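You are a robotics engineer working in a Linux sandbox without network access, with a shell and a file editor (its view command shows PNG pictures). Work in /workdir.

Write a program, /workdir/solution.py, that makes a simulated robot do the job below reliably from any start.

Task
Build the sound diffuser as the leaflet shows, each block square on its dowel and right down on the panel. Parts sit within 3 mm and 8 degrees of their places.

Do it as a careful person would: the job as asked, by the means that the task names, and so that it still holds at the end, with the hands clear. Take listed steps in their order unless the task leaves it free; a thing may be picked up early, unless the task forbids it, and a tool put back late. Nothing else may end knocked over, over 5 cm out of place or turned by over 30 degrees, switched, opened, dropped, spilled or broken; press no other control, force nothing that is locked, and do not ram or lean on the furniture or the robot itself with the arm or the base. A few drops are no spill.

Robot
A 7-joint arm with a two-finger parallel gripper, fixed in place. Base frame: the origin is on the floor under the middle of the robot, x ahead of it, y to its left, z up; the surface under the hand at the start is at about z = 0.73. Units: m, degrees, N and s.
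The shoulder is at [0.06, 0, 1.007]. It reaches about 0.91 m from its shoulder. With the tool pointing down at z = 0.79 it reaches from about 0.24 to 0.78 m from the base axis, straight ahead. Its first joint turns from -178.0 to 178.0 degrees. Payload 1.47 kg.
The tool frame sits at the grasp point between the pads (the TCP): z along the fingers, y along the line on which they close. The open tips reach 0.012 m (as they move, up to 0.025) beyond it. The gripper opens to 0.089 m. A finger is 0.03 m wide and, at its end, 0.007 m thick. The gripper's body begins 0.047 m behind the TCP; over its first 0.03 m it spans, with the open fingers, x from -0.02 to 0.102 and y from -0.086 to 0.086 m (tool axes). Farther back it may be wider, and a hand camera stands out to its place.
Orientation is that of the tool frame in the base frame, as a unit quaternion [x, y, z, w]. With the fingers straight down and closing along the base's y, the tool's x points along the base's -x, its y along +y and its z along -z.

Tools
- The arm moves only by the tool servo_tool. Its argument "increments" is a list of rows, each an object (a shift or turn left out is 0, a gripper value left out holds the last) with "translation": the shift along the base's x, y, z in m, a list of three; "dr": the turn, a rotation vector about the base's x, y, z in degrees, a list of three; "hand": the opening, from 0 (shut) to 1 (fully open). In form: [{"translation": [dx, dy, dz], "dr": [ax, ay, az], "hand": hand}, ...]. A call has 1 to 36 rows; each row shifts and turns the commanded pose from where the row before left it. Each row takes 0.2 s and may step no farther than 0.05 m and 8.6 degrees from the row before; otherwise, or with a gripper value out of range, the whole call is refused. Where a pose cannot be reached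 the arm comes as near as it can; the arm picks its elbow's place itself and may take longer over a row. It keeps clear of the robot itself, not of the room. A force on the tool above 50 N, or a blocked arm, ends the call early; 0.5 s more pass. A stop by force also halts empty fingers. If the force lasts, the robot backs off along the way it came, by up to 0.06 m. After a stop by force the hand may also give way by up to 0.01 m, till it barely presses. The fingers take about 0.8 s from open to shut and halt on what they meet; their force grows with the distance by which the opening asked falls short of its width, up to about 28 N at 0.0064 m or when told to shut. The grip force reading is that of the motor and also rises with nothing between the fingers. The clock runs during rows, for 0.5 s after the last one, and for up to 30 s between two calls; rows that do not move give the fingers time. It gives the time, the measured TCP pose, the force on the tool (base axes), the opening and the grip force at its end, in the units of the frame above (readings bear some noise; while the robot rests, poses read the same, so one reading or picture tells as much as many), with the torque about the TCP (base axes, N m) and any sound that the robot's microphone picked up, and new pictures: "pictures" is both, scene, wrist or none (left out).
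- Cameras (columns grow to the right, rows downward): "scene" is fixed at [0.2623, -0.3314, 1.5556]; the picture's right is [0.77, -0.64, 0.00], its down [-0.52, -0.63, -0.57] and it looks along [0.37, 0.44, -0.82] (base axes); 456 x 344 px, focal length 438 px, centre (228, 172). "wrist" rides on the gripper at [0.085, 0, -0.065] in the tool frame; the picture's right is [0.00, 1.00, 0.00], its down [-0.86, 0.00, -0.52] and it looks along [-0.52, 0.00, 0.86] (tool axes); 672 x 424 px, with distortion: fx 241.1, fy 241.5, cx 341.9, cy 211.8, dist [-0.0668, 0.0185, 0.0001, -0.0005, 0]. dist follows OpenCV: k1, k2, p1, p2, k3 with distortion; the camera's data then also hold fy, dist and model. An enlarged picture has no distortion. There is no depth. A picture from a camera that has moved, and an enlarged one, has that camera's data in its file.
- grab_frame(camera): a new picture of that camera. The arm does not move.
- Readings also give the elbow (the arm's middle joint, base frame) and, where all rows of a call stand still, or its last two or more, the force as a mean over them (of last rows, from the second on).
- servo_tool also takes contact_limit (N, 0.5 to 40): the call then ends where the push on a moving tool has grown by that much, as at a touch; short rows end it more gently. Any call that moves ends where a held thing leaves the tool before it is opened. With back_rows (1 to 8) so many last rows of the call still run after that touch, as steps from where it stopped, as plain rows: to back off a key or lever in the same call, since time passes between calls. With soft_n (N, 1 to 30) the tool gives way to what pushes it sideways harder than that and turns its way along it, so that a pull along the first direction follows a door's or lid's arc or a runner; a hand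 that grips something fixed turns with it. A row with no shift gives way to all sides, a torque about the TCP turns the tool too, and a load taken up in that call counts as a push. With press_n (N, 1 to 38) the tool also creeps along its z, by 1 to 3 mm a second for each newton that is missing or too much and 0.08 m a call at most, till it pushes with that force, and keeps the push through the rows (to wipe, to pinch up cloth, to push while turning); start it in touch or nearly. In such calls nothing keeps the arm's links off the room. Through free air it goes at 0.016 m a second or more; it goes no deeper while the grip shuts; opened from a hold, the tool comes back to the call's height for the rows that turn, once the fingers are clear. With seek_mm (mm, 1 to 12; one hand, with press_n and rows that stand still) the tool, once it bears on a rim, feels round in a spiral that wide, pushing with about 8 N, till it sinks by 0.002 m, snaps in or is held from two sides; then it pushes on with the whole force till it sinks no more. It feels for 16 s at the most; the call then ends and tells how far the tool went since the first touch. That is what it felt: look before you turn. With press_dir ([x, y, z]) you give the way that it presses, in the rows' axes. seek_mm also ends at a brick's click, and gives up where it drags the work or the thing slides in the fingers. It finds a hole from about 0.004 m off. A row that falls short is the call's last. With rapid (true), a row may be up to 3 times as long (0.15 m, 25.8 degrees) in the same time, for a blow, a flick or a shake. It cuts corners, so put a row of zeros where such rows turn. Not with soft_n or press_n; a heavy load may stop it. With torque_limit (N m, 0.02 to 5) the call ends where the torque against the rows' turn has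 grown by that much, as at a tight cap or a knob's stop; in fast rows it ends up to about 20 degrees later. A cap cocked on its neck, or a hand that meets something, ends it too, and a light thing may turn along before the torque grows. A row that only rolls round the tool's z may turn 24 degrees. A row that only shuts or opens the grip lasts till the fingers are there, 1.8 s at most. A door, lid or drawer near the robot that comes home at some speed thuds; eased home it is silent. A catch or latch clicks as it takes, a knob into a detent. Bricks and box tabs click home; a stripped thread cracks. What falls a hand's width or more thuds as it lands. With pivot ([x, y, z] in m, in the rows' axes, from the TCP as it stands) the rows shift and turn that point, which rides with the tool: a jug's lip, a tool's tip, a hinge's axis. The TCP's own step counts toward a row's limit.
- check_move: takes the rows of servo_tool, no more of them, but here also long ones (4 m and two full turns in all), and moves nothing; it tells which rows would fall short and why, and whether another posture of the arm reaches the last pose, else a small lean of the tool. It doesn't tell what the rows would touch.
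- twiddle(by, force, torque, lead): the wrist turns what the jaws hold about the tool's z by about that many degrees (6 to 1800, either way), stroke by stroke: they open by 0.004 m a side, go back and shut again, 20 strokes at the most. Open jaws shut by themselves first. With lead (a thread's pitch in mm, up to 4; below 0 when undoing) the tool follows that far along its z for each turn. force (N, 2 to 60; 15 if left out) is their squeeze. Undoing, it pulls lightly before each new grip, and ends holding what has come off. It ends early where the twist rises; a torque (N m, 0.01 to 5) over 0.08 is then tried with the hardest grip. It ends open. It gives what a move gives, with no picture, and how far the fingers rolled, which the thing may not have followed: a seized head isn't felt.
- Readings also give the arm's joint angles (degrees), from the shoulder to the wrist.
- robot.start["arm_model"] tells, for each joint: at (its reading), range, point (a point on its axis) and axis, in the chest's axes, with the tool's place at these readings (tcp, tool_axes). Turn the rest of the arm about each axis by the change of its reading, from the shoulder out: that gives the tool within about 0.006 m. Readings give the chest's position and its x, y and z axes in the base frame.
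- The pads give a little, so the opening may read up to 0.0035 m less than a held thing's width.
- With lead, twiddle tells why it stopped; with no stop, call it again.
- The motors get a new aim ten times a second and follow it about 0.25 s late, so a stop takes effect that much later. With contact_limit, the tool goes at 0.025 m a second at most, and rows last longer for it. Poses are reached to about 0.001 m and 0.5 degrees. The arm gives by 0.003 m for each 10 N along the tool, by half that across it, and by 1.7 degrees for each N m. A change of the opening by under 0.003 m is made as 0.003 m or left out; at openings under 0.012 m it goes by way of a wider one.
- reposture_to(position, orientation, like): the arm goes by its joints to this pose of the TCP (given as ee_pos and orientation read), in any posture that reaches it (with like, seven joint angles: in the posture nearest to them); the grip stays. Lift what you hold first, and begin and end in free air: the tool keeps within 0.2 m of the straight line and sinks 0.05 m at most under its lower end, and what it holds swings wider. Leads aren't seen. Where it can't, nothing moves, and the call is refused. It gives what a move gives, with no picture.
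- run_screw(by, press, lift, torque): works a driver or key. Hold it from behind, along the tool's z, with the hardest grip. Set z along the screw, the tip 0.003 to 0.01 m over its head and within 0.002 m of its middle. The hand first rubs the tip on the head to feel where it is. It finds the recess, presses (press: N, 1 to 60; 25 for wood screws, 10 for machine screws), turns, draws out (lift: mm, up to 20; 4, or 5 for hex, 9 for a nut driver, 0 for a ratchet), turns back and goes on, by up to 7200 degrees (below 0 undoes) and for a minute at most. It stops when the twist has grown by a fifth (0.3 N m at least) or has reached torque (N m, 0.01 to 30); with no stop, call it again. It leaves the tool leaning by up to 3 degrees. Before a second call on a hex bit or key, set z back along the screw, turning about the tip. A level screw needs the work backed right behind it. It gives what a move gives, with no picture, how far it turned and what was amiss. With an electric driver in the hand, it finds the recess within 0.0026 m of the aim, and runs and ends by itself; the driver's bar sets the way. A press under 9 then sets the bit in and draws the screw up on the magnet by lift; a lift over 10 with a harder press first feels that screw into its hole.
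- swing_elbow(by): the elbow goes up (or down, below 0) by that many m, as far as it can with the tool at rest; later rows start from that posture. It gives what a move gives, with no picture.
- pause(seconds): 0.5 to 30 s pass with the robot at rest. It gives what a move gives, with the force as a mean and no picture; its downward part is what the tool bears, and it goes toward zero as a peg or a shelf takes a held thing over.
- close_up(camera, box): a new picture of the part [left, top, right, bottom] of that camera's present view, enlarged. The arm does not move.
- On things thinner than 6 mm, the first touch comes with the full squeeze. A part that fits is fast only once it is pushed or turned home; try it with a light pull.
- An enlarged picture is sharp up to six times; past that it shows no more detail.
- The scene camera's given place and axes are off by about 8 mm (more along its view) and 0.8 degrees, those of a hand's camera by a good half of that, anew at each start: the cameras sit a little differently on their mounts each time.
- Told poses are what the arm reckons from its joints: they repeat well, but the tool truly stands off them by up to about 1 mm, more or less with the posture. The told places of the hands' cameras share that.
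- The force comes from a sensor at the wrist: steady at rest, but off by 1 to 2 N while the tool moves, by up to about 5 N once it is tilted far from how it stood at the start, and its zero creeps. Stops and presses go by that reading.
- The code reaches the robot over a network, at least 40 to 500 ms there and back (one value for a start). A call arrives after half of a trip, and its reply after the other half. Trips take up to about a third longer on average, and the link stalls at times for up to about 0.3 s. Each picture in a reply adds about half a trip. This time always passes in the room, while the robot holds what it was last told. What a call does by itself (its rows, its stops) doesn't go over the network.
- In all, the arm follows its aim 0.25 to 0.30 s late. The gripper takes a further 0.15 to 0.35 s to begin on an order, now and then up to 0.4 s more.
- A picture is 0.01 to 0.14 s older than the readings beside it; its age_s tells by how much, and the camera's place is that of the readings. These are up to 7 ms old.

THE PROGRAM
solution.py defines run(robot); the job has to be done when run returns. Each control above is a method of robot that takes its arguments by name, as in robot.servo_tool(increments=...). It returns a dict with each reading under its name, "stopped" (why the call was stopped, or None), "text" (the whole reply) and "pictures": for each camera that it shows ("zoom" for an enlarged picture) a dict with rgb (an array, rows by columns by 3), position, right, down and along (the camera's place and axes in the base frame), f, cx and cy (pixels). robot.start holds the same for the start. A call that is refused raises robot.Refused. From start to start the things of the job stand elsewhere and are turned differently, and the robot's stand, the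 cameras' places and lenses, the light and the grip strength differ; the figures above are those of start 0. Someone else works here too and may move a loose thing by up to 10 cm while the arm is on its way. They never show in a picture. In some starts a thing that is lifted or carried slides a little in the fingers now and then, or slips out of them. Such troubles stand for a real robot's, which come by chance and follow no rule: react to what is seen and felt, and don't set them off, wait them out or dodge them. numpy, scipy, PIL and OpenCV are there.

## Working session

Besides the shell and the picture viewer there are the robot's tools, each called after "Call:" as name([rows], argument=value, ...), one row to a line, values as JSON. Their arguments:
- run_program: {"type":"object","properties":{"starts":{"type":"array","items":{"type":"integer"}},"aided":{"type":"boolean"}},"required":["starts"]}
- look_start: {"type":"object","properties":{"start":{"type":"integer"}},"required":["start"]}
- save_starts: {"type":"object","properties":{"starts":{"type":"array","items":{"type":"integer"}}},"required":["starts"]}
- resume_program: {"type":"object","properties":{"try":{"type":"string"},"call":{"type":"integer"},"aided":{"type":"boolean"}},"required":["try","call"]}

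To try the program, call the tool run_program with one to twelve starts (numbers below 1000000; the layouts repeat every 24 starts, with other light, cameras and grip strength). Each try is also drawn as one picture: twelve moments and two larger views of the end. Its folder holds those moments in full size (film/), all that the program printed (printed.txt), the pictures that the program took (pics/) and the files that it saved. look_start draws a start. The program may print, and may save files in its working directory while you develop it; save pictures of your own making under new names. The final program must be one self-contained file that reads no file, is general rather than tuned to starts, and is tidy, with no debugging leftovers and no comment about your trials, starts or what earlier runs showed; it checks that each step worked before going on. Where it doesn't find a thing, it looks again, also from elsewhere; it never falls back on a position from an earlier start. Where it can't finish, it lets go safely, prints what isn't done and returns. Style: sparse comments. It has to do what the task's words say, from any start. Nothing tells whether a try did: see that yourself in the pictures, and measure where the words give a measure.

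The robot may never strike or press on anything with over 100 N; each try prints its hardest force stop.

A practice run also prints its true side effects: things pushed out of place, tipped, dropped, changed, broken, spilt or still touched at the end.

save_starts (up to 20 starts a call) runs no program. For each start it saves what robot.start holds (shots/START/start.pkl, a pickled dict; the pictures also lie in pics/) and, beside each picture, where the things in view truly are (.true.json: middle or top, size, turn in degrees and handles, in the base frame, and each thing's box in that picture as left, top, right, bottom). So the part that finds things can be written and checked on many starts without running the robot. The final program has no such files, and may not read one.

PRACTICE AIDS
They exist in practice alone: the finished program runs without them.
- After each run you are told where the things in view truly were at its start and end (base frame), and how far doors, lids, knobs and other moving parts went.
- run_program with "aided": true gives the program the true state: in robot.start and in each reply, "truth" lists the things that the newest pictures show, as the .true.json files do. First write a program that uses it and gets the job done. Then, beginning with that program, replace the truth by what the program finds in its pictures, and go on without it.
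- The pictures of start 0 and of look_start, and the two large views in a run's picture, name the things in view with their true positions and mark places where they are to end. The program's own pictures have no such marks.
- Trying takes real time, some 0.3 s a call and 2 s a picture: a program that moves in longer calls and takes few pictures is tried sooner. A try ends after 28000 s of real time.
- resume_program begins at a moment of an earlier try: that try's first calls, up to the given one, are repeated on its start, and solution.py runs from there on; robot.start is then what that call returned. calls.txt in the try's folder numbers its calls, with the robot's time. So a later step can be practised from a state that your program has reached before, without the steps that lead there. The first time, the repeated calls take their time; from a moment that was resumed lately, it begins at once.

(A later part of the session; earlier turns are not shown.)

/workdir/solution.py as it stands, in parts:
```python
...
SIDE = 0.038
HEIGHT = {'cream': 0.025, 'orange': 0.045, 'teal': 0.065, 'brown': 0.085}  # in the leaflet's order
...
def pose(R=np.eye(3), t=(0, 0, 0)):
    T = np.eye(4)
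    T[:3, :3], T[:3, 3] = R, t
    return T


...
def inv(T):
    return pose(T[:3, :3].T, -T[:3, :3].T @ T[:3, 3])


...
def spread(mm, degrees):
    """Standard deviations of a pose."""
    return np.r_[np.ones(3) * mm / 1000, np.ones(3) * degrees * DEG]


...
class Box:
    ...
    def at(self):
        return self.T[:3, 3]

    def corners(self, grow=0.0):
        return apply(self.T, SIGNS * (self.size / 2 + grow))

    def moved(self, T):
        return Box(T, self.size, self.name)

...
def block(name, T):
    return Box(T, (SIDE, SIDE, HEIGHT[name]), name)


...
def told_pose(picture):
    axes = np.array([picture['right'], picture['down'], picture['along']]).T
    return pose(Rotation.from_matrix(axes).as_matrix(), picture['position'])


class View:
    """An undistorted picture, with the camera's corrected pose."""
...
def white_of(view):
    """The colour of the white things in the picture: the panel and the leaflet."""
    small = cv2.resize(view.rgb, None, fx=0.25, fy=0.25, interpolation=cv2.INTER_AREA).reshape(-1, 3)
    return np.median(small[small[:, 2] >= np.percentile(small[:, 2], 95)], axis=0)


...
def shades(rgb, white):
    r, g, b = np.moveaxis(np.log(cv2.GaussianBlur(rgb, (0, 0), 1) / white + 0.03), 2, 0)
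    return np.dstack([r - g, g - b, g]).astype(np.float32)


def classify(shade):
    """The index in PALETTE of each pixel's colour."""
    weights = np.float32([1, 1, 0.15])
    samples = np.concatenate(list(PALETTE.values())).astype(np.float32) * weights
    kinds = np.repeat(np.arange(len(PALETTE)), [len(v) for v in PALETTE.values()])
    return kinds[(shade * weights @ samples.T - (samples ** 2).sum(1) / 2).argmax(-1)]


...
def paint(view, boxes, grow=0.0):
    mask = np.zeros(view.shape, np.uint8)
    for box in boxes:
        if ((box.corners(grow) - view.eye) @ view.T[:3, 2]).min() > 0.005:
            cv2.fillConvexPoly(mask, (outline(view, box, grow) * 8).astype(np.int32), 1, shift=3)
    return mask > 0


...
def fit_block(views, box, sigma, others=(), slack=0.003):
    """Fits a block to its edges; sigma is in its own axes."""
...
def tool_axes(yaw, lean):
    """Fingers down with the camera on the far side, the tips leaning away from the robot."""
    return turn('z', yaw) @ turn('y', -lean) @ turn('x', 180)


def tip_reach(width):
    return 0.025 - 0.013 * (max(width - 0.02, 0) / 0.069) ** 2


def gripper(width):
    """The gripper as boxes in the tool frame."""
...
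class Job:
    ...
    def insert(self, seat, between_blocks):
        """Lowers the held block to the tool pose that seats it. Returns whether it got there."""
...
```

View /tmp/k4806.png

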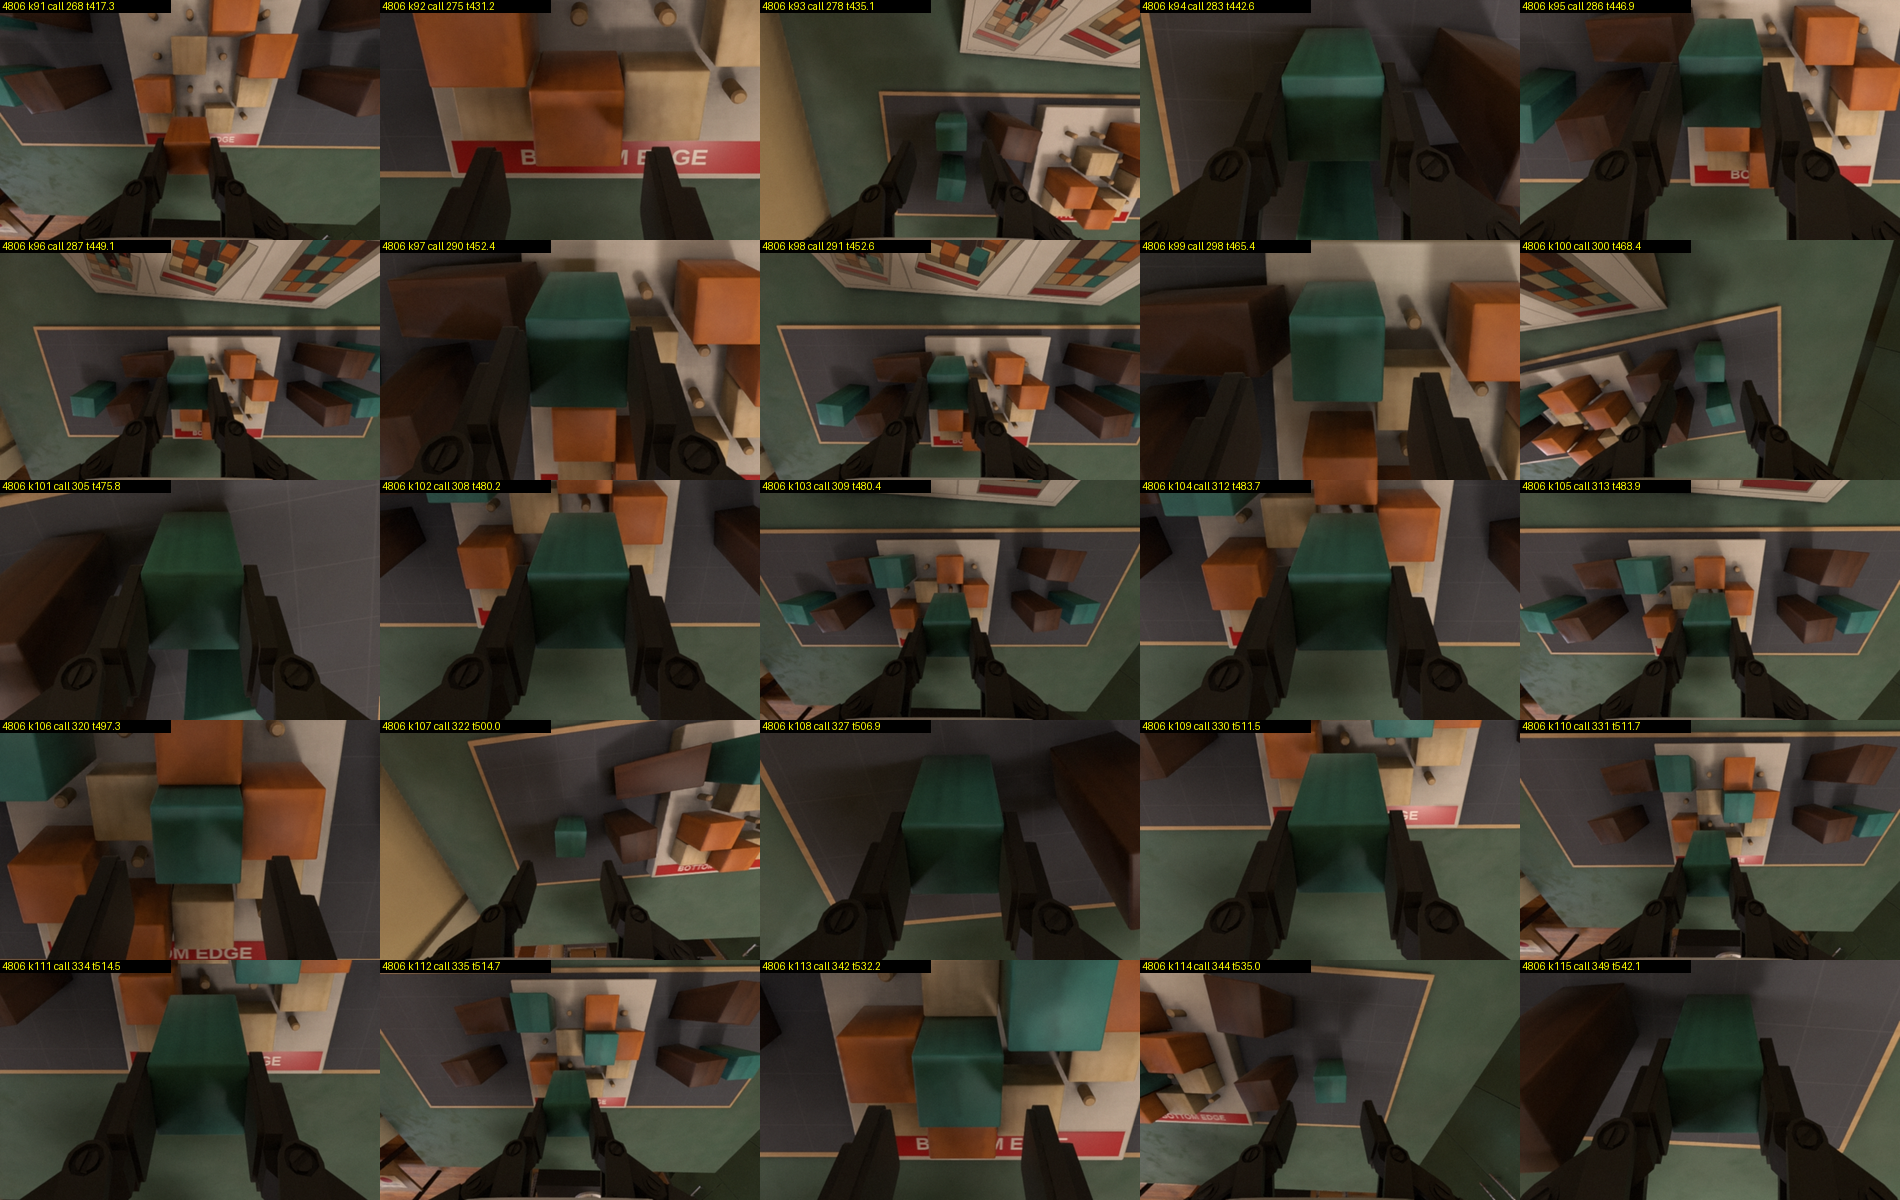

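```bash
cd /workdir; sed -n 400,880p solution.py
```

```text
        hull = cv2.convexHull(contour)
        corners = cv2.approxPolyDP(hull, 0.04 * cv2.arcLength(hull, True), True)
        if len(corners) == 4 and cv2.contourArea(contour) > max(900, 0.85 * cv2.contourArea(hull)):
            yield corners[:, 0].astype(np.float32)


def read_plan(view, white):
    """The leaflet's view from above as {cell: colour}: a 4 by 4 grid with the red label below it."""
    shade = shades(view.rgb, white)
    kinds = classify(shade)
    square = np.float32([(0, 0), (4, 0), (4, 4), (0, 4)])
    inside = np.float32(list(itertools.product(np.linspace(0.25, 0.75, 6), repeat=2)))
    below = np.float32(list(itertools.product(np.linspace(0.2, 3.8, 12), np.linspace(4.1, 5.0, 10))))

    def values(image, points, warp):
        u, v = cv2.perspectiveTransform(points[None], warp)[0].round().astype(int).T
        return image[v.clip(0, view.shape[0] - 1), u.clip(0, view.shape[1] - 1)]

    for limit in np.arange(0.12, 0.36, 0.03):
        mask = (np.hypot(shade[..., 0], shade[..., 1]) > limit) & (kinds != KIND['red'])
        mask = cv2.morphologyEx(mask.astype(np.uint8), cv2.MORPH_CLOSE, np.ones((3, 3)))
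        for corners, k in itertools.product(quads(cv2.morphologyEx(mask, cv2.MORPH_OPEN, np.ones((5, 5)))), range(4)):
            warp = cv2.getPerspectiveTransform(square, np.roll(corners, k, 0))
            votes = {cell: np.bincount(values(kinds, inside + np.float32(cell[::-1]), warp), minlength=4)[:4]
                     for cell in itertools.product(range(4), repeat=2)}
            plan = {cell: list(HEIGHT)[v.argmax()] for cell, v in votes.items() if v.max() > 0.75 * len(inside)}
            labelled = (values(kinds, below, warp) == KIND['red']).mean() > 0.15
            if labelled and sorted(plan.values()) == sorted(list(HEIGHT) * 4):
                return plan
    return None


# ---------------------------------------------------------------- finding blocks

EDGES = np.array([(a, b) for a, b in itertools.combinations(range(8), 2) if (SIGNS[a] != SIGNS[b]).sum() == 1])
MIDDLES = SIGNS[EDGES].mean(1)
FLANKS = np.cross(np.diff(SIGNS[EDGES], axis=1)[:, 0], MIDDLES) / 2  # which way round each face runs along an edge
FLAT, FREE = spread((4, 4, 0), (0, 0, 12)), spread(5, 12)
STANDING = turn('z', [[0], [22], [45], [67]])
LYING = turn('yz', [(90, yaw) for yaw in np.arange(0, 180, 22.5)])
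LEANING = turn('zyz', [(roll, 45, yaw) for roll in (0, 45) for yaw in range(0, 360, 45)])


def outline_sums(view, running, poses, size):
    """For many poses of a box: the sum of an image within its outline, from its running sums along the rows."""
    uv = view.project(SIGNS * size / 2 @ poses[:, :3, :3].transpose(0, 2, 1) + poses[:, None, :3, 3])
    eye = (view.eye - poses[:, :3, 3])[:, None] @ poses[:, :3, :3]
    sense = ((eye * MIDDLES > size / 2) * MIDDLES * FLANKS).sum(-1)
    a, b = uv[:, EDGES[:, 0]], uv[:, EDGES[:, 1]]
    line = (a[:, :, None] + (b - a)[:, :, None] * np.linspace(0.05, 0.95, 10)[:, None]).reshape(len(poses), -1, 2)
    middle = np.dstack([np.broadcast_to(uv[..., :1].mean(1), line.shape[:2]), line[..., 1]])
    ends = [sample(running, (q - (0.5, 0)).clip((-1, -1), (view.shape[1] - 1, view.shape[0]))) for q in (line, middle)]
    return (sense * (b - a)[..., 1] * (ends[0] - ends[1]).reshape(len(poses), -1, 10).mean(2)).sum(1)


def outline(view, box, grow=0.0):
    return cv2.convexHull(view.project(box.corners(grow)).astype(np.float32))


def paint(view, boxes, grow=0.0):
    mask = np.zeros(view.shape, np.uint8)
    for box in boxes:
        if ((box.corners(grow) - view.eye) @ view.T[:3, 2]).min() > 0.005:
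            cv2.fillConvexPoly(mask, (outline(view, box, grow) * 8).astype(np.int32), 1, shift=3)
    return mask > 0


def in_front_of(view, box, others):
    """The boxes that may hide a part of this one. What it rests on doesn't count, even where the two overlap a little."""
    points = np.r_[box.corners(), apply(box.T, MIDDLES * box.size / 2)]

    def behind(other):
        local = apply(inv(other.T), np.r_[box.corners(), [view.eye]])
        beyond = np.c_[local, -local] - np.tile(other.size / 2, 2)
        face = beyond[:-1].min(0).argmax()
        return beyond[:-1, face].min() > -0.01 and beyond[-1, face] > 0

    return [other for other in others if other.hides(view.eye, points).any() and not behind(other)]


class Evidence:
    """What some views say for and against one more block of a colour, given the boxes that are known."""

    def __init__(self, views, name, known, near=None):
        self.views, self.name, self.size = views, name, np.array([SIDE, SIDE, HEIGHT[name]])
        self.known, self.mine, self.running = known, [], []
        for view in views:
            mine = view.kinds == KIND[name]
            weight = np.where(mine, 1.0, np.where(view.kinds < len(HEIGHT), -0.25 if near is None else -1.0, -1.0))
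            weight[mine & paint(view, [b for b in known if b.name == name], 0.001) | view.hidden] = 0
            weight[view.kinds == KIND['black']] = 0
            blocks = paint(view, [b for b in known if b.name in HEIGHT])
            if near is None:
                weight[(weight == -0.25) & blocks] = 0
            else:
                weight[(weight < 0) & (view.kinds < len(HEIGHT)) & has_colour(view, ALIKE[name]) & ~blocks] = 0.5
                weight[paint(view, in_front_of(view, near, known), 0.001)] = 0
            self.mine.append(np.float32(weight > 0))
            self.running.append([np.float32(w.cumsum(1)) for w in (weight, weight > 0, weight != 0)])

    def sums(self, poses, which, grow=0.0):
        return sum(outline_sums(v, r[which], poses, self.size + 2 * grow) for v, r in zip(self.views, self.running))

    def merit(self, poses):
        """How well the colour fills each outline, less how far it spills over."""
        area, wider = self.sums(poses, 2), self.sums(poses, 2, 0.005)
        spill = (self.sums(poses, 1, 0.005) - self.sums(poses, 1)) / np.maximum(wider - area, 50)
        scale = np.median([view.f / np.linalg.norm(poses[:, :3, 3] - view.eye, axis=1) for view in self.views], axis=0)
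        least = 0.6 * SIDE * min(self.size) * scale ** 2
        return self.sums(poses, 0) / np.maximum(area, least) - spill

    def refine(self, T, sigma, rounds=7, count=120):
        """Random search for the best pose near T; sigma is in the base's axes."""
        random = np.random.default_rng(0)
        for k in range(rounds):
            steps = random.normal(size=(count, 6)) * sigma * 0.12 ** (k / rounds)
            steps[0] = 0
            poses = np.tile(T, (count, 1, 1))
            poses[:, :3, :3] = Rotation.from_rotvec(steps[:, 3:]).as_matrix() @ T[:3, :3]
            poses[:, :3, 3] += steps[:, :3]
            T = poses[self.sums(poses, 0).argmax()]
        return T

    def search(self, poses, sigma):
        """The best of many poses, refined, and its merit."""
        likely = np.zeros(len(poses), bool)
        for view, mine in zip(self.views, self.mine):
            uv = view.project(poses[:, :3, 3])
            u, v = uv[view.contains(uv)].round().astype(int).T
            likely[view.contains(uv)] |= cv2.blur(mine, (15, 15))[v, u] > 0.3
        poses = poses[likely]
        for box in self.known:
            poses = poses[box.distance(poses[:, :3, 3]) > 0.7 * min(self.size) / 2]
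        if not len(poses):
            return None, 0.0
        merits = np.concatenate([self.merit(poses[k:k + 2000]) for k in range(0, len(poses), 2000)])
        T = self.refine(poses[merits.argmax()], sigma)
        return T, self.merit(T[None])[0]


def has_colour(view, names):
    return np.isin(view.kinds, [KIND[name] for name in names])


def support(views, box, others, colours):
    """The share of a block's outline that is in plain sight, and the share of that which has its colour."""
    best = seen = agree = 0
    for view in views:
        covered = view.hidden | has_colour(view, ['black']) | paint(view, in_front_of(view, box, others))
        mask = paint(view, [box], -0.001) & ~covered
        best = max(best, mask.sum() / max(cv2.contourArea(outline(view, box, -0.001)), 1))
        seen += mask.sum()
        agree += has_colour(view, colours)[mask].sum()
    return best, agree / max(seen, 1)


Fit = collections.namedtuple('Fit', 'box share score')  # share of the outline that fits; length that fits less the rest


def fit_block(views, box, sigma, others=(), slack=0.003):
    """Fits a block to its edges; sigma is in its own axes."""
    images = [np.dstack([view.rgb, has_colour(view, ALIKE[box.name])]).astype(np.float32) for view in views]
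    T = box.T
    for part in np.linspace(0, 1, 4):
        marks, notes, in_sight = [], [], 0
        for view, image in zip(views, images):
            scale = view.f / np.linalg.norm(box.at - view.eye)
            reach = max(slack * scale, 2.5) ** (1 - part) * max(0.0005 * scale, 2) ** part
            p, along, out, crease = box_edges(box.moved(T), view.eye, BLOCK_ROUND, 0.002, creases=True)
            values, s, uv, normal, ok = profiles(view, image, T, p, along, out, reach)
            ok &= visible(view, apply(T, p), [*others, *view.hand], 0.0)
            change = np.linalg.norm(slope(values[..., :3]), axis=2) / (cv2.blur(values[..., :3].mean(2), (9, 1)) + 20)
            offset, height = peaks(change, s, reach, np.roll(cv2.blur(values[..., 3], (7, 1)), 6, 1) > 0.4)
            good = ok & (height > 0.025)
            pixel, noise = uv + normal * offset[:, None], np.where(crease, 0.0015, 0.0006) * scale
            marks.append(Marks(view, p[good], pixel[good], normal[good], noise[good]))
            length = np.linalg.norm(np.cross(along, unit(p - apply(inv(T), view.eye))), axis=1)
            notes.append(np.c_[np.full(len(p), max(0.0004 * scale, 0.8)), length, length * ~crease][good])
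            in_sight += length[ok & ~crease].sum()
        limit, length, on_outline = np.concatenate(notes).T
        if len(limit) < 12:
            return Fit(box, 0.0, -in_sight)
        T, _, miss = solve_pose(marks, T, box.T, sigma)
    fits = np.abs(miss) < limit
    return Fit(box.moved(T), on_outline @ fits / max(in_sight, 25), (length + on_outline) @ fits - in_sight)


def fit_freely(views, box, others):
    """Fits a block that may stand, lie or lean."""
    evidence = Evidence(views, box.name, others, near=box)
    starts = [box.T] + [pose(R, box.at) for R in (*STANDING[::2], *LYING[::2], *LEANING)]
    rough = np.array([evidence.refine(evidence.refine(T, 2 * FREE), FREE / 2) for T in starts])
    best = rough[np.argsort(-evidence.sums(rough, 0))[:3]]
    turned = [evidence.refine(best[0] @ pose(turn(axis, 90)), FREE / 3) for axis in 'xy']
    fits = [fit_block(views, box.moved(T), spread(3, 6), others) for T in (box.T, levelled(best[0]), *best, *turned)]
    return max(fits, key=lambda fit: fit.share + evidence.merit(fit.box.T[None])[0])


def hole_contrast(views, box, others):
    """How much the middle of a block's lower end stands out, as a hole does; None if no view shows that end."""
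    rings = turn('z', np.arange(0, 360, 15)[:, None])[:, :, 0] * np.array([0.0015, 0.003, 0.008, 0.011])[:, None, None]
    points = apply(box.T, rings - UP * box.size[2] / 2)
    contrasts = []
    for view in views:
        uv = view.project(points)
        facing = unit(points[0, 0] - view.eye) @ box.T[:3, 2] > 0.2
        if facing and view.contains(uv).all() and visible(view, points[:2].reshape(-1, 3), [*others, *view.hand], 0.0).all():
            grey = np.log(sample(view.rgb.mean(2), uv) + 5)
            contrasts.append(np.abs(grey[:2] - np.median(grey[2:])).mean())
    return np.median(contrasts) if contrasts else None


# ---------------------------------------------------------------- the arm

OPENING = 0.0889
SHOULDER = np.array([0.06, 0.0, 1.007])
POSTURE = [20, 10, -15, 100, 0, 60, 0]


class Setback(Exception):
    """A step that did not work; the job goes on from a fresh look."""


def tool_axes(yaw, lean):
    """Fingers down with the camera on the far side, the tips leaning away from the robot."""
    return turn('z', yaw) @ turn('y', -lean) @ turn('x', 180)


def tip_reach(width):
    return 0.025 - 0.013 * (max(width - 0.02, 0) / 0.069) ** 2


def gripper(width):
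    """The gripper as boxes in the tool frame."""
    tip, half = tip_reach(width), width / 2
    parts = [span((-0.028, 0.028), (-0.051, 0.051), z) for z in ((-0.08, -0.047), (-0.15, -0.08))]
    parts.append(span((-0.055, -0.028), (-0.02, 0.02), (-0.12, -0.08)))
    for side in (-1, 1):
        joint = np.array([0, side * (half + 0.009), tip - 0.046])
        elbow = np.array([0, side * (0.047 + 0.7 * half), np.interp(width, (0.038, 0.06, 0.089), (-0.048, -0.054, -0.070))])
        slant = np.arctan2(*(elbow - joint)[:0:-1]) / DEG
        parts += [span((-0.015, 0.015), side * (half + np.array([0, 0.007])), (tip - 0.010, tip)),
                  span((-0.015, 0.015), side * (half + np.array([0, 0.014])), (-0.047, tip - 0.009)),
                  Box(pose(turn('x', slant), (joint + elbow) / 2), (0.014, np.linalg.norm(elbow - joint) + 0.01, 0.012))]
    return parts


CAMERA = span((0.074, 0.108), (-0.014, 0.014), (-0.095, -0.059))
WRIST = span((-0.05, 0.05), (-0.05, 0.05), (-0.29, -0.14))


def skin(boxes, spacing=0.006):
    """Points on the surfaces of boxes."""
    points = []
    for box in boxes:
        grid = np.stack(np.meshgrid(*[np.linspace(-1, 1, int(s / spacing) + 2) for s in box.size]), -1).reshape(-1, 3)
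        points.append(apply(box.T, grid[np.abs(grid).max(1) == 1] * box.size / 2))
    return np.concatenate(points)


@functools.lru_cache(None)
def gripper_skin(width):
    points = skin(gripper(width) + [CAMERA])
    return np.r_[points[points[:, 2] > -0.1], skin([WRIST], 0.02)]


def clearance(points, boxes, most=0.03):
    low, high = points.min(0) - most, points.max(0) + most
    near = [b for b in boxes if (b.corners().max(0) > low).all() and (b.corners().min(0) < high).all()]
    return min([most] + [b.distance(points).min() for b in near])


def strain(T):
    """A cost for tool poses that stretch or fold the arm too far, or straighten its wrist."""
    wrist = T[:3, 3] - 0.247 * T[:3, 2] - SHOULDER
    along = wrist @ T[:3, 2]
    stretch = np.hypot(np.linalg.norm(wrist - along * T[:3, 2]) - 0.076, along)
    outward = unit(wrist[:2]) @ T[:2, 2]
    return 6000 * max(0, stretch - 0.63, 0.24 - stretch) + 100 * max(0, outward - 0.62)


class Arm:
    """Keeps the measured pose T and the commanded pose aim, to which the rows add."""

    def __init__(self, robot):
        self.robot = robot
        self.note(robot.start)
        self.aim, self.pressed = self.T, False
        camera = robot.start['pictures']['wrist']
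        self.mount, self.focal, self.centre = inv(self.T) @ told_pose(camera), camera['f'], (camera['cx'], camera['cy'])

    def note(self, reply):
        self.T = pose(Rotation.from_quat(reply['orientation']).as_matrix(), reply['ee_pos'])
        self.width, self.reply = reply['width'], reply
        return reply['stopped']

    def move(self, target, step=0.04, width=None, **options):
        """Goes straight to a pose. Returns why it was stopped, if it was."""
        start = self.aim
        shift = target[:3, 3] - start[:3, 3]
        swing = Rotation.from_matrix(target[:3, :3] @ start[:3, :3].T).as_rotvec(degrees=True)
        n = max(1, int(np.ceil(max(np.linalg.norm(shift) / step, np.linalg.norm(swing) / 7))))
        rows = [{'translation': (shift / n).tolist(), 'dr': (swing / n).tolist()} for _ in range(n)] + [{}, {}]
        if width is not None:
            rows[0]['hand'] = min(1.0, width / OPENING)
        for k in range(0, len(rows), 36):
            stopped = self.note(self.robot.servo_tool(increments=rows[k:k + 36], **options))
            if stopped:
                part = (self.T - start)[:3, 3] @ shift / max(shift @ shift, 1e-9)
                self.aim = between(start, target, part) if "row's line" in stopped else self.T
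                return stopped
        # The commanded pose creeps away from the sum of the rows; the readings scatter about it.
        self.aim = target if options else between(target, self.T, 1.0 if self.pressed else 0.25)
        self.pressed &= bool(options)
        return None

    def press(self):
        """Pushes straight down while giving way sideways, so that a chamfer can guide the held block."""
        stopped = self.note(self.robot.servo_tool(increments=[{}] * 15, press_n=6, press_dir=[0, 0, -1], soft_n=1))
        self.aim, self.pressed = self.T, True
        return stopped

    def settle(self):
        """Waits till the joints, which stick and slip, have come to rest."""
        for _ in range(4):
            before = self.T
            self.note(self.robot.pause(seconds=0.5))
            if np.linalg.norm((self.T - before)[:3, 3]) < 0.0002:
                return

    def jaws(self, width):
        self.note(self.robot.servo_tool(increments=[{'hand': min(1.0, width / OPENING)}, {}]))

    def reposture(self, T):
        quaternion = Rotation.from_matrix(T[:3, :3]).as_quat().tolist()
        self.note(self.robot.reposture_to(position=T[:3, 3].tolist(), orientation=quaternion, like=POSTURE))
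        self.aim = T

    def wound_up(self):
        joints = self.reply['joint angles']
        return abs(joints[2]) > 50 or abs(joints[4]) > 70 or joints[5] < 5 or abs(joints[6]) > 150

    def picture(self, box):
        return self.robot.close_up(camera='wrist', box=list(box))['pictures']['zoom']


# ---------------------------------------------------------------- grips

Grip = collections.namedtuple('Grip', 'T width cost')
RELEASE = 0.046
LEANS = (-37, 61)  # as far as the hand can lean over the table, with the camera below or above
BLOCKED = 40  # the cost of what cannot be done
PAD = np.array(list(itertools.product(np.linspace(-0.013, 0.013, 5), [0], np.linspace(-0.018, -0.002, 4))))


def top_grips(box):
    """Tool poses that take a standing block by its upper end, with their costs."""
    top = box.at + UP * box.size[2] / 2
    for quarter, lean, depth in itertools.product(range(0, 360, 90), range(4, 29, 4), (0.026, 0.021, 0.0165, 0.013)):
        yaw = wrap(yaw_of(box.T) + quarter)
        R, a = tool_axes(yaw, lean), lean * DEG
        tip = top + turn('z', yaw) @ (depth * np.tan(a) / 2, 0, 0.015 * np.sin(a) - depth)
        yield pose(R, tip - tip_reach(SIDE) * R[:, 2]), lean / 12 + 0.02 / depth + 100 * max(0, 0.017 - depth)


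def any_grips(box):
    """Tool poses that take a block by two opposite faces, however it lies, with their costs."""
    for k, sign, lean in itertools.product(range(3), (1, -1), (-35, -30, -20, -10, 0, 10, 20, 30, 40, 50, 55, 60)):
        y = sign * box.T[:3, k]
        if abs(y[2]) > 0.75 or box.size[k] > 0.07:
            continue
        z = unit(y * y[2] - UP)
        R = np.c_[np.cross(y, z), y, z] @ turn('y', lean)
        for a, b in itertools.product(np.linspace(-1, 1, 5), repeat=2):
            offset = box.T[:3, :3] @ (np.insert([a, b], k, 0) * (box.size / 2 - 0.004))
            tip = pose(R, box.at + offset + 0.008 * R[:, 2])
            overlap = (box.distance(apply(tip, PAD)) < 0).mean()
            if overlap > 0.4 and offset[2] > -0.005:
                cost = abs(lean - 5) / 25 + 4 * (1 - overlap) + 30 * np.linalg.norm(offset)
                yield tip @ pose(t=-UP * tip_reach(box.size[k])), cost


def in_hand(box, T):
    """The block in the tool frame, once the pads have squared it up, and its thickness between them."""
    hold = inv(T) @ box.T
    k = np.abs(hold[1, :3]).argmax()
    R = aligning(hold[:3, k], np.array([0, np.sign(hold[1, k]), 0])) @ hold[:3, :3]
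    return box.moved(pose(R, hold[:3, 3] * (1, 0, 1))), box.size[k]


def approach(T):
    """The place from which the fingers slide down along the faces that they are to grip."""
    return shifted(T, 0.03 * unit(UP - T[:3, 1] * T[2, 1]))


def cramp(poses, width, boxes, margin):
    """A cost for how near the gripper comes to the boxes."""
    room = min(clearance(apply(T, gripper_skin(round(width, 3))), boxes) for T in poses)
    return 1000 * max(0, margin - room) + BLOCKED * (room < 0.0005)


def cheapest(options, price):
    """The best of (pose, cost) options, where price adds a part that is slow to work out."""
    best = None, np.inf
    for T, cost in sorted(options, key=lambda option: option[1]):
        if cost >= best[1]:
            break
        best = min(best, (T, cost + price(T, best[1] - cost)), key=lambda option: option[1])
    return best


# ---------------------------------------------------------------- the workplace

class Bench:
    """What stands where."""

    def __init__(self, panel):
        self.panel, self.plan = panel, None
        self.loose, self.placed = [], []
        self.tray = shifted(panel, -UP * BOARD[2])
        self.ground = [Box(shifted(self.tray, -UP * TRAY[2] / 2), TRAY),
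                       span((-0.5, 0.5), (-0.6, 0.6), (-0.1, -TRAY[2]), self.tray)]
        leaflet = span((0, 0.04), (-0.3, 0.3), (0, 0.4), self.tray @ pose(turn('y', 30), (0.15, 0, -TRAY[2])))
        self.walls = [leaflet] + [span((-0.6, 0.6), (side * 0.48, side * 0.7), (-0.1, 0.8), self.tray) for side in (-1, 1)]
        self.spots = []  # free places on the table

    @property
    def floor(self):
        return self.tray[2, 3]

    def seat(self, cell):
        name = self.plan[cell]
        return block(name, self.panel @ pose(t=dowel_foot(cell) + UP * HEIGHT[name] / 2))

    def things(self, but=None):
        built = [self.seat(cell) for cell in self.placed if cell != but]
        return [box for box in self.loose if box is not but] + built + [board(self.panel)]

    def obstacles(self, but=None):
        dowels = [Box(self.panel @ pose(t=dowel_foot(cell) + UP * DOWEL / 2), (0.008, 0.008, DOWEL))
                  for cell in CELLS if cell not in self.placed]
        return self.things(but) + dowels + self.ground

    def missing(self):
        names = [box.name for box in self.things()]
        return [name for name in reversed(HEIGHT) for _ in range(4 - names.count(name))]

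    def stands(self, box):
        return box.T[2, 2] > 0.997 and -TRAY[2] - 0.003 < box.at[2] - box.size[2] / 2 - self.floor < 0.003

    def covers_panel(self, box):
        x, y, z = apply(inv(self.panel), skin([box])).T
        return ((np.abs(x) < BOARD[0] / 2 - 0.004) & (np.abs(y) < BOARD[1] / 2 - 0.004) & (z > -0.004)).any()

    def cell_of(self, box):
        """The free cell in which a block sits as it should, if any."""
        for cell in CELLS:
            off = inv(self.seat(cell).T) @ box.T
            square = off[2, 2] > 0.997 and abs(wrap(yaw_of(off), 90)) < 2.5
            if self.plan[cell] == box.name and cell not in self.placed and square and np.linalg.norm(off[:3, 3]) < 0.003:
                return cell
        return None

    def off_table(self, view):
        """The pixels that look past the table's front edge, at a floor which is coloured like the blocks."""
        points = view.on_plane(np.dstack(np.indices(view.shape)[::-1]), self.floor - TRAY[2])
        return apply(inv(self.tray), points)[..., 0] < TABLE_FRONT

    def resting_poses(self, name, fallen):
        """Poses of a block that stands on the tray or the table, or else of one that lies there or on the panel."""
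        grid = np.array(list(itertools.product(np.arange(TABLE_FRONT, 0.26, 0.008), np.arange(-0.48, 0.48, 0.008), [0])))
        grid[:, 2] = np.where((np.abs(grid[:, :2]) < TRAY[:2] / 2).all(1), 0, -TRAY[2])
        feet = apply(self.tray, grid)
        far_within_reach = (np.abs(grid[:, 1]) > 0.3) & (np.linalg.norm(feet[:, :2], axis=1) < 0.9)
        feet = feet[(grid[:, 0] < 0.16) | far_within_reach]
        beside = board(self.panel).distance(feet + UP * 0.01) > 0.01
        sets = [(feet[beside], LYING if fallen else STANDING)]
        if fallen:
            sets += [(feet[~beside] + UP * (BOARD[2] + z), R) for z in np.arange(0, 0.09, 0.012) for R in (STANDING, LYING)]
        parts = []
        for points, turns in sets:
```

```bash
cd /workdir; ls; cat build.sh; sed -n 276,292p runs/029_start4806/calls.txt; ls runs/029_start4806/film
```

```text
build.sh
dev
pics
runs
shots
solution.py
src
src_016
start0
#!/bin/sh
cd /workdir
cat src/*.py > solution.py
[ "$1" = final ] || cat dev/debug.py $1 >> solution.py
python3 -c "import ast;ast.parse(open('solution.py').read())"
276 432.6 s servo_tool
277 435.0 s servo_tool
278 435.1 s close_up
279 436.4 s servo_tool
280 438.3 s servo_tool
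281 440.5 s servo_tool
282 442.5 s servo_tool
283 442.6 s close_up
284 444.8 s servo_tool
285 446.8 s servo_tool
286 446.9 s close_up
287 449.1 s close_up
288 451.2 s servo_tool
289 452.3 s pause
290 452.4 s close_up
291 452.6 s close_up
292 454.0 s servo_tool
00_0s.png
01_40s.png
02_81s.png
03_121s.png
04_170s.png
05_237s.png
06_295s.png
07_407s.png
08_560s.png
09_728s.png
10_814s.png
11_921s.png
```

```bash
cd /workdir; cat > /tmp/knock.py <<'EOF'
import glob, json, sys, numpy as np
sys.path.insert(0,'/workdir')
from PIL import Image
import solution as S
from solution import *
def load(f):
    c=json.load(open(f[:-3]+'json')); c['rgb']=np.array(Image.open(f).convert('RGB')); return c
def hold(s,ks,name):
    d=f'runs/029_start{s}'
    files=sorted(glob.glob(d+'/pics/*_zoom.png'), key=lambda f:int(f.split('/')[-1].split('_')[0]))
    w0=load(d+'/pics/000_wrist.png')
    white=white_of(View(load(files[0])))
    mount=pose(np.array([[0,1,0],[-0.857,0,-0.515],[-0.515,0,0.857]]).T,(0.085,0,-0.065))
    R0=Rotation.from_quat([0,1,0,0]).as_matrix()
    mount=pose(R0.T@told_pose(w0)[:3,:3],(0.085,0,-0.065))
    for k in ks:
        v=View(load(files[k])); v.kinds=classify(shades(v.rgb,white))
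        T=v.told@inv(mount)
        v.hand=[p.moved(T@p.T) for p in gripper(0.036)]
        v.hidden=paint(v,v.hand,0.003)
        best=None
        for lean in (4,12,20):
          for dz in (0.0,0.006,0.012,0.018):
            for dx in (-0.006,0,0.006):
                R=tool_axes(0,lean).T
                top=np.array([dx,0,tip_reach(SIDE)-0.024+dz])
                g=block(name,T@pose(R,top-R[:,2]*HEIGHT[name]/2))
                f=fit_block([v],g,spread((3,0.7,3),(0.3,4,0.3)),slack=0.004)
                if best is None or f.score>best.score: best=f
        h=inv(T)@best.box.T
        print(s,k,'tool',T[:3,3].round(4),'share %.2f'%best.share,'hold',(h[:3,3]*1000).round(1),'pitch %.1f'%(np.degrees(np.arctan2(h[0,2],-h[2,2]))),'lowest z %.4f'%best.box.corners()[:,2].min(), 'at',best.box.at.round(4))
hold(4806,[94,95,97],'teal')
hold(4810,[77,78,80,82,83,84],'teal') if len(sys.argv)>1 else None
EOF
python3 /tmp/knock.py
```

```text
4806 94 tool [0.7349 0.3205 0.8068] share 0.56 hold [-17.   -2.2  46.6] pitch 13.2 lowest z 0.7239 at [0.7313 0.3223 0.7573]
4806 95 tool [0.7334 0.1389 0.9061] share 0.96 hold [-12.9  -4.2  54.3] pitch 14.9 lowest z 0.8175 at [0.7357 0.1433 0.8504]
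4806 97 tool [0.7323 0.1383 0.8825] share 0.68 hold [-7.1 -1.8 48.3] pitch 18.9 lowest z 0.8003 at [0.7382 0.1405 0.8341]
```

View /tmp/k4810.png

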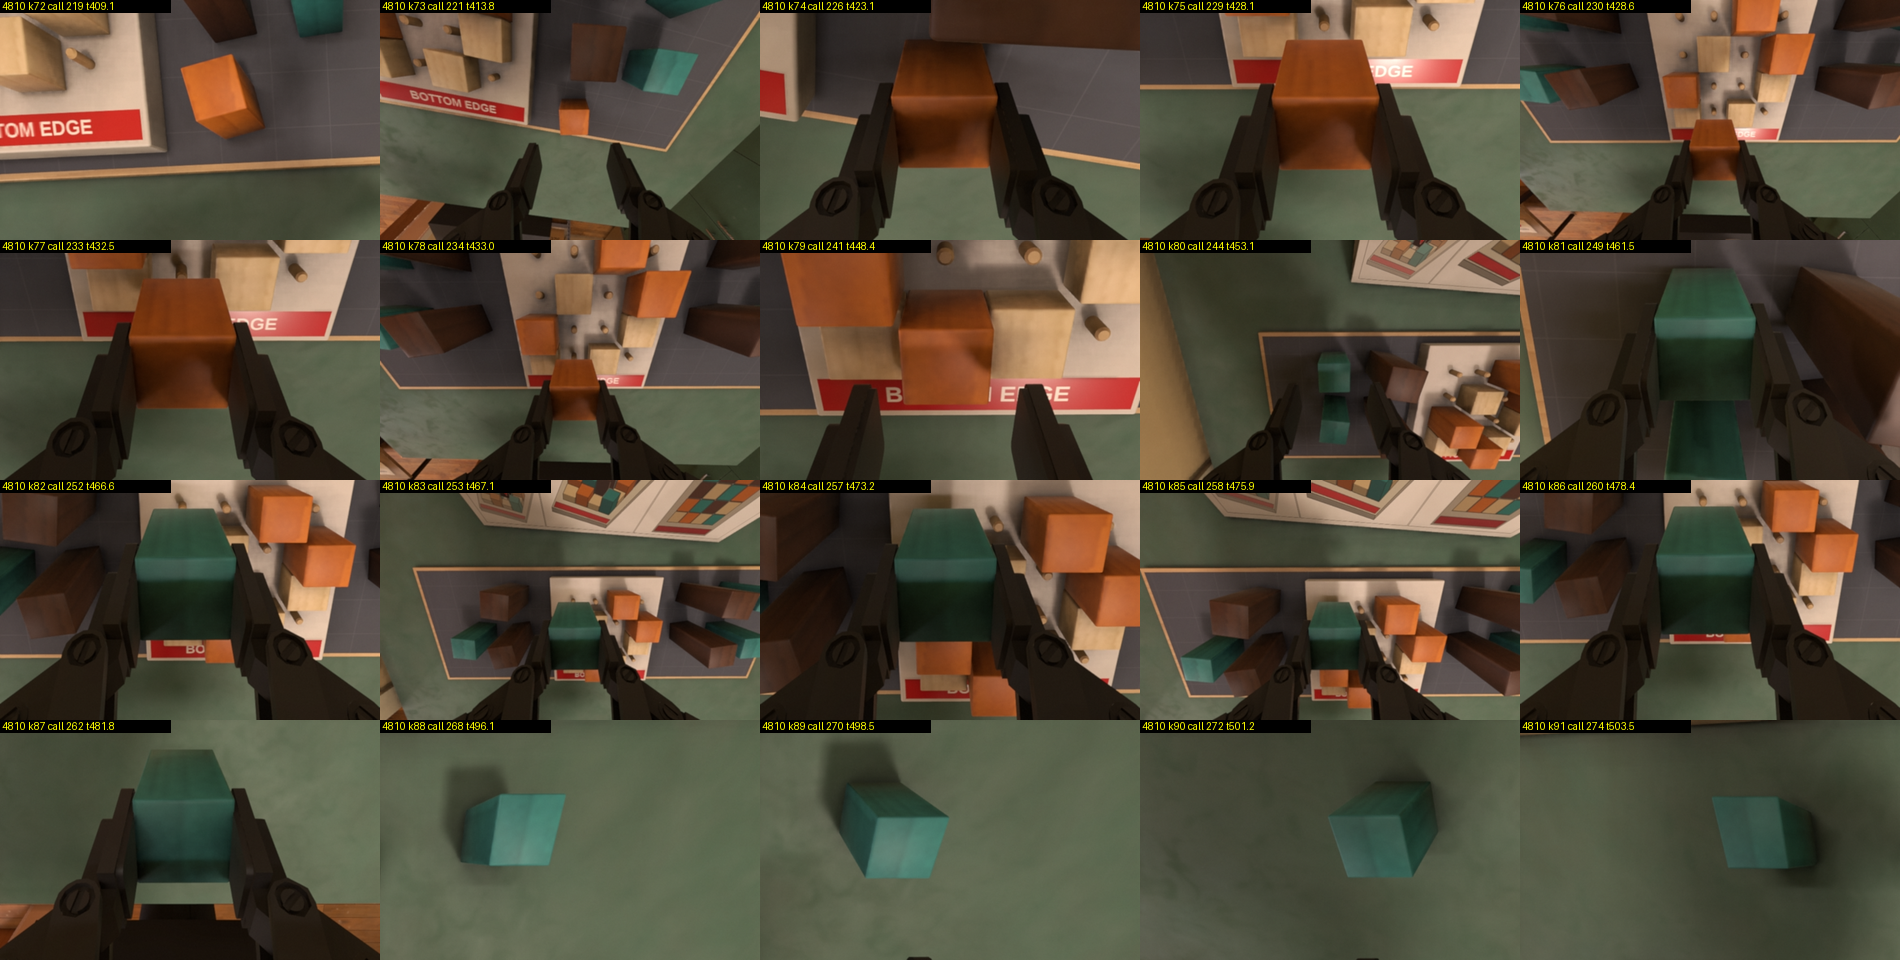

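```bash
cd /workdir; cat > solution.py <<'EOF'
def run(robot):
    print(robot.start['text'][:900])
    for camera in ('scene', 'wrist'):
        r = robot.grab_frame(camera=camera)
        print(camera, r['ee_pos'], r['orientation'])
        for t in r['truth']:
            print('  ', t)
EOF
```

```text
(no output)
```

Call:
resume_program(try="029_start4806", call=284, aided=true)

```text
start 4806: the program crashed; ended at 445 s after 1 calls; force stops 0; side effects: diffuser block9 is still touched; picture: runs/030_start4806/film.png
truly, at the start (base frame, m): diffuser back panel middle [0.665, 0.077, 0.757], turned -88.0 degrees; teal wood block middle [0.753, -0.16, 0.771], turned -100.0 degrees; brown wood block middle [0.751, -0.085, 0.781], turned -93.0 degrees; orange wood block middle [0.676, -0.238, 0.761], turned -86.0 degrees; brown wood block middle [0.671, -0.088, 0.781], turned -79.0 degrees; brown wood block middle [0.739, 0.245, 0.781], turned -97.0 degrees; cream wood block middle [0.596, -0.241, 0.751], turned -90.0 degrees; teal wood block middle [0.674, -0.163, 0.771], turned -83.0 degrees; orange wood block middle [0.591, -0.091, 0.761], turned -76.0 degrees; orange wood block middle [0.579, 0.239, 0.761], turned -94.0 degrees; teal wood block middle [0.736, 0.32, 0.771], turned -87.0 degrees; brown wood block middle [0.659, 0.242, 0.781], turned -80.0 degrees; cream wood block middle [0.594, -0.166, 0.751], turned -98.0 degrees; cream wood block middle [0.654, 0.392, 0.751], turned -91.0 degrees; orange wood block middle [0.576, 0.314, 0.761], turned -84.0 degrees; cream wood block middle [0.574, 0.389, 0.751], turned -77.0 degrees
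truly, at the end (base frame, m): diffuser back panel middle [0.665, 0.077, 0.757], turned -88.0 degrees; teal wood block middle [0.754, -0.16, 0.771], turned -100.0 degrees; brown wood block middle [0.751, -0.085, 0.781], turned -93.0 degrees; orange wood block middle [0.737, 0.06, 0.783], turned -88.0 degrees; brown wood block middle [0.671, -0.088, 0.781], turned -79.0 degrees; brown wood block middle [0.739, 0.245, 0.781], turned -97.0 degrees; cream wood block middle [0.616, 0.134, 0.773], turned -88.0 degrees; teal wood block middle [0.674, -0.163, 0.771], turned -83.0 degrees; orange wood block middle [0.618, 0.095, 0.783], turned -88.0 degrees; orange wood block middle [0.655, 0.135, 0.783], turned -88.0 degrees; teal wood block middle [0.737, 0.321, 0.85], turned -86.0 degrees; brown wood block middle [0.659, 0.242, 0.781], turned -80.0 degrees; cream wood block middle [0.619, 0.055, 0.773], turned -87.0 degrees; cream wood block middle [0.696, 0.098, 0.773], turned -88.0 degrees; orange wood block middle [0.699, 0.019, 0.783], turned -88.0 degrees; cream wood block middle [0.66, 0.017, 0.773], turned -88.0 degrees
time: 444.8
ee_pos: [0.734, 0.3202, 0.9054]
orientation: [0.99, 0.034, 0.137, -0.004]
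force: [-0.6, -0.2, 0.2]
mean force: [-0.66, -0.4, 0.3]
wrist_torque: [0.03, -0.04, 0.03]
width: 0.038
gripper_force: 25.2
joint angles: [22.6, 51.2, 8.5, 55.9, -15.0, 59.3, 29.4]
elbow: [0.2981, 0.108, 1.1501]
joints allow a turn about the tool's z of: [160.0, -220.0]
chest position: [0.0001, -0.0002, 1.0071]
chest axes: [[1.0, 0.0, 0.0], [0.0, 1.0, 0.0], [0.0, 0.0, 1.0]]
Traceback (most recent call last):
  File "solution.py", line 5, in run
    print(camera, r['ee_pos'], r['orientation'])
                  ~^^^^^^^^^^
KeyError: 'ee_pos'
```

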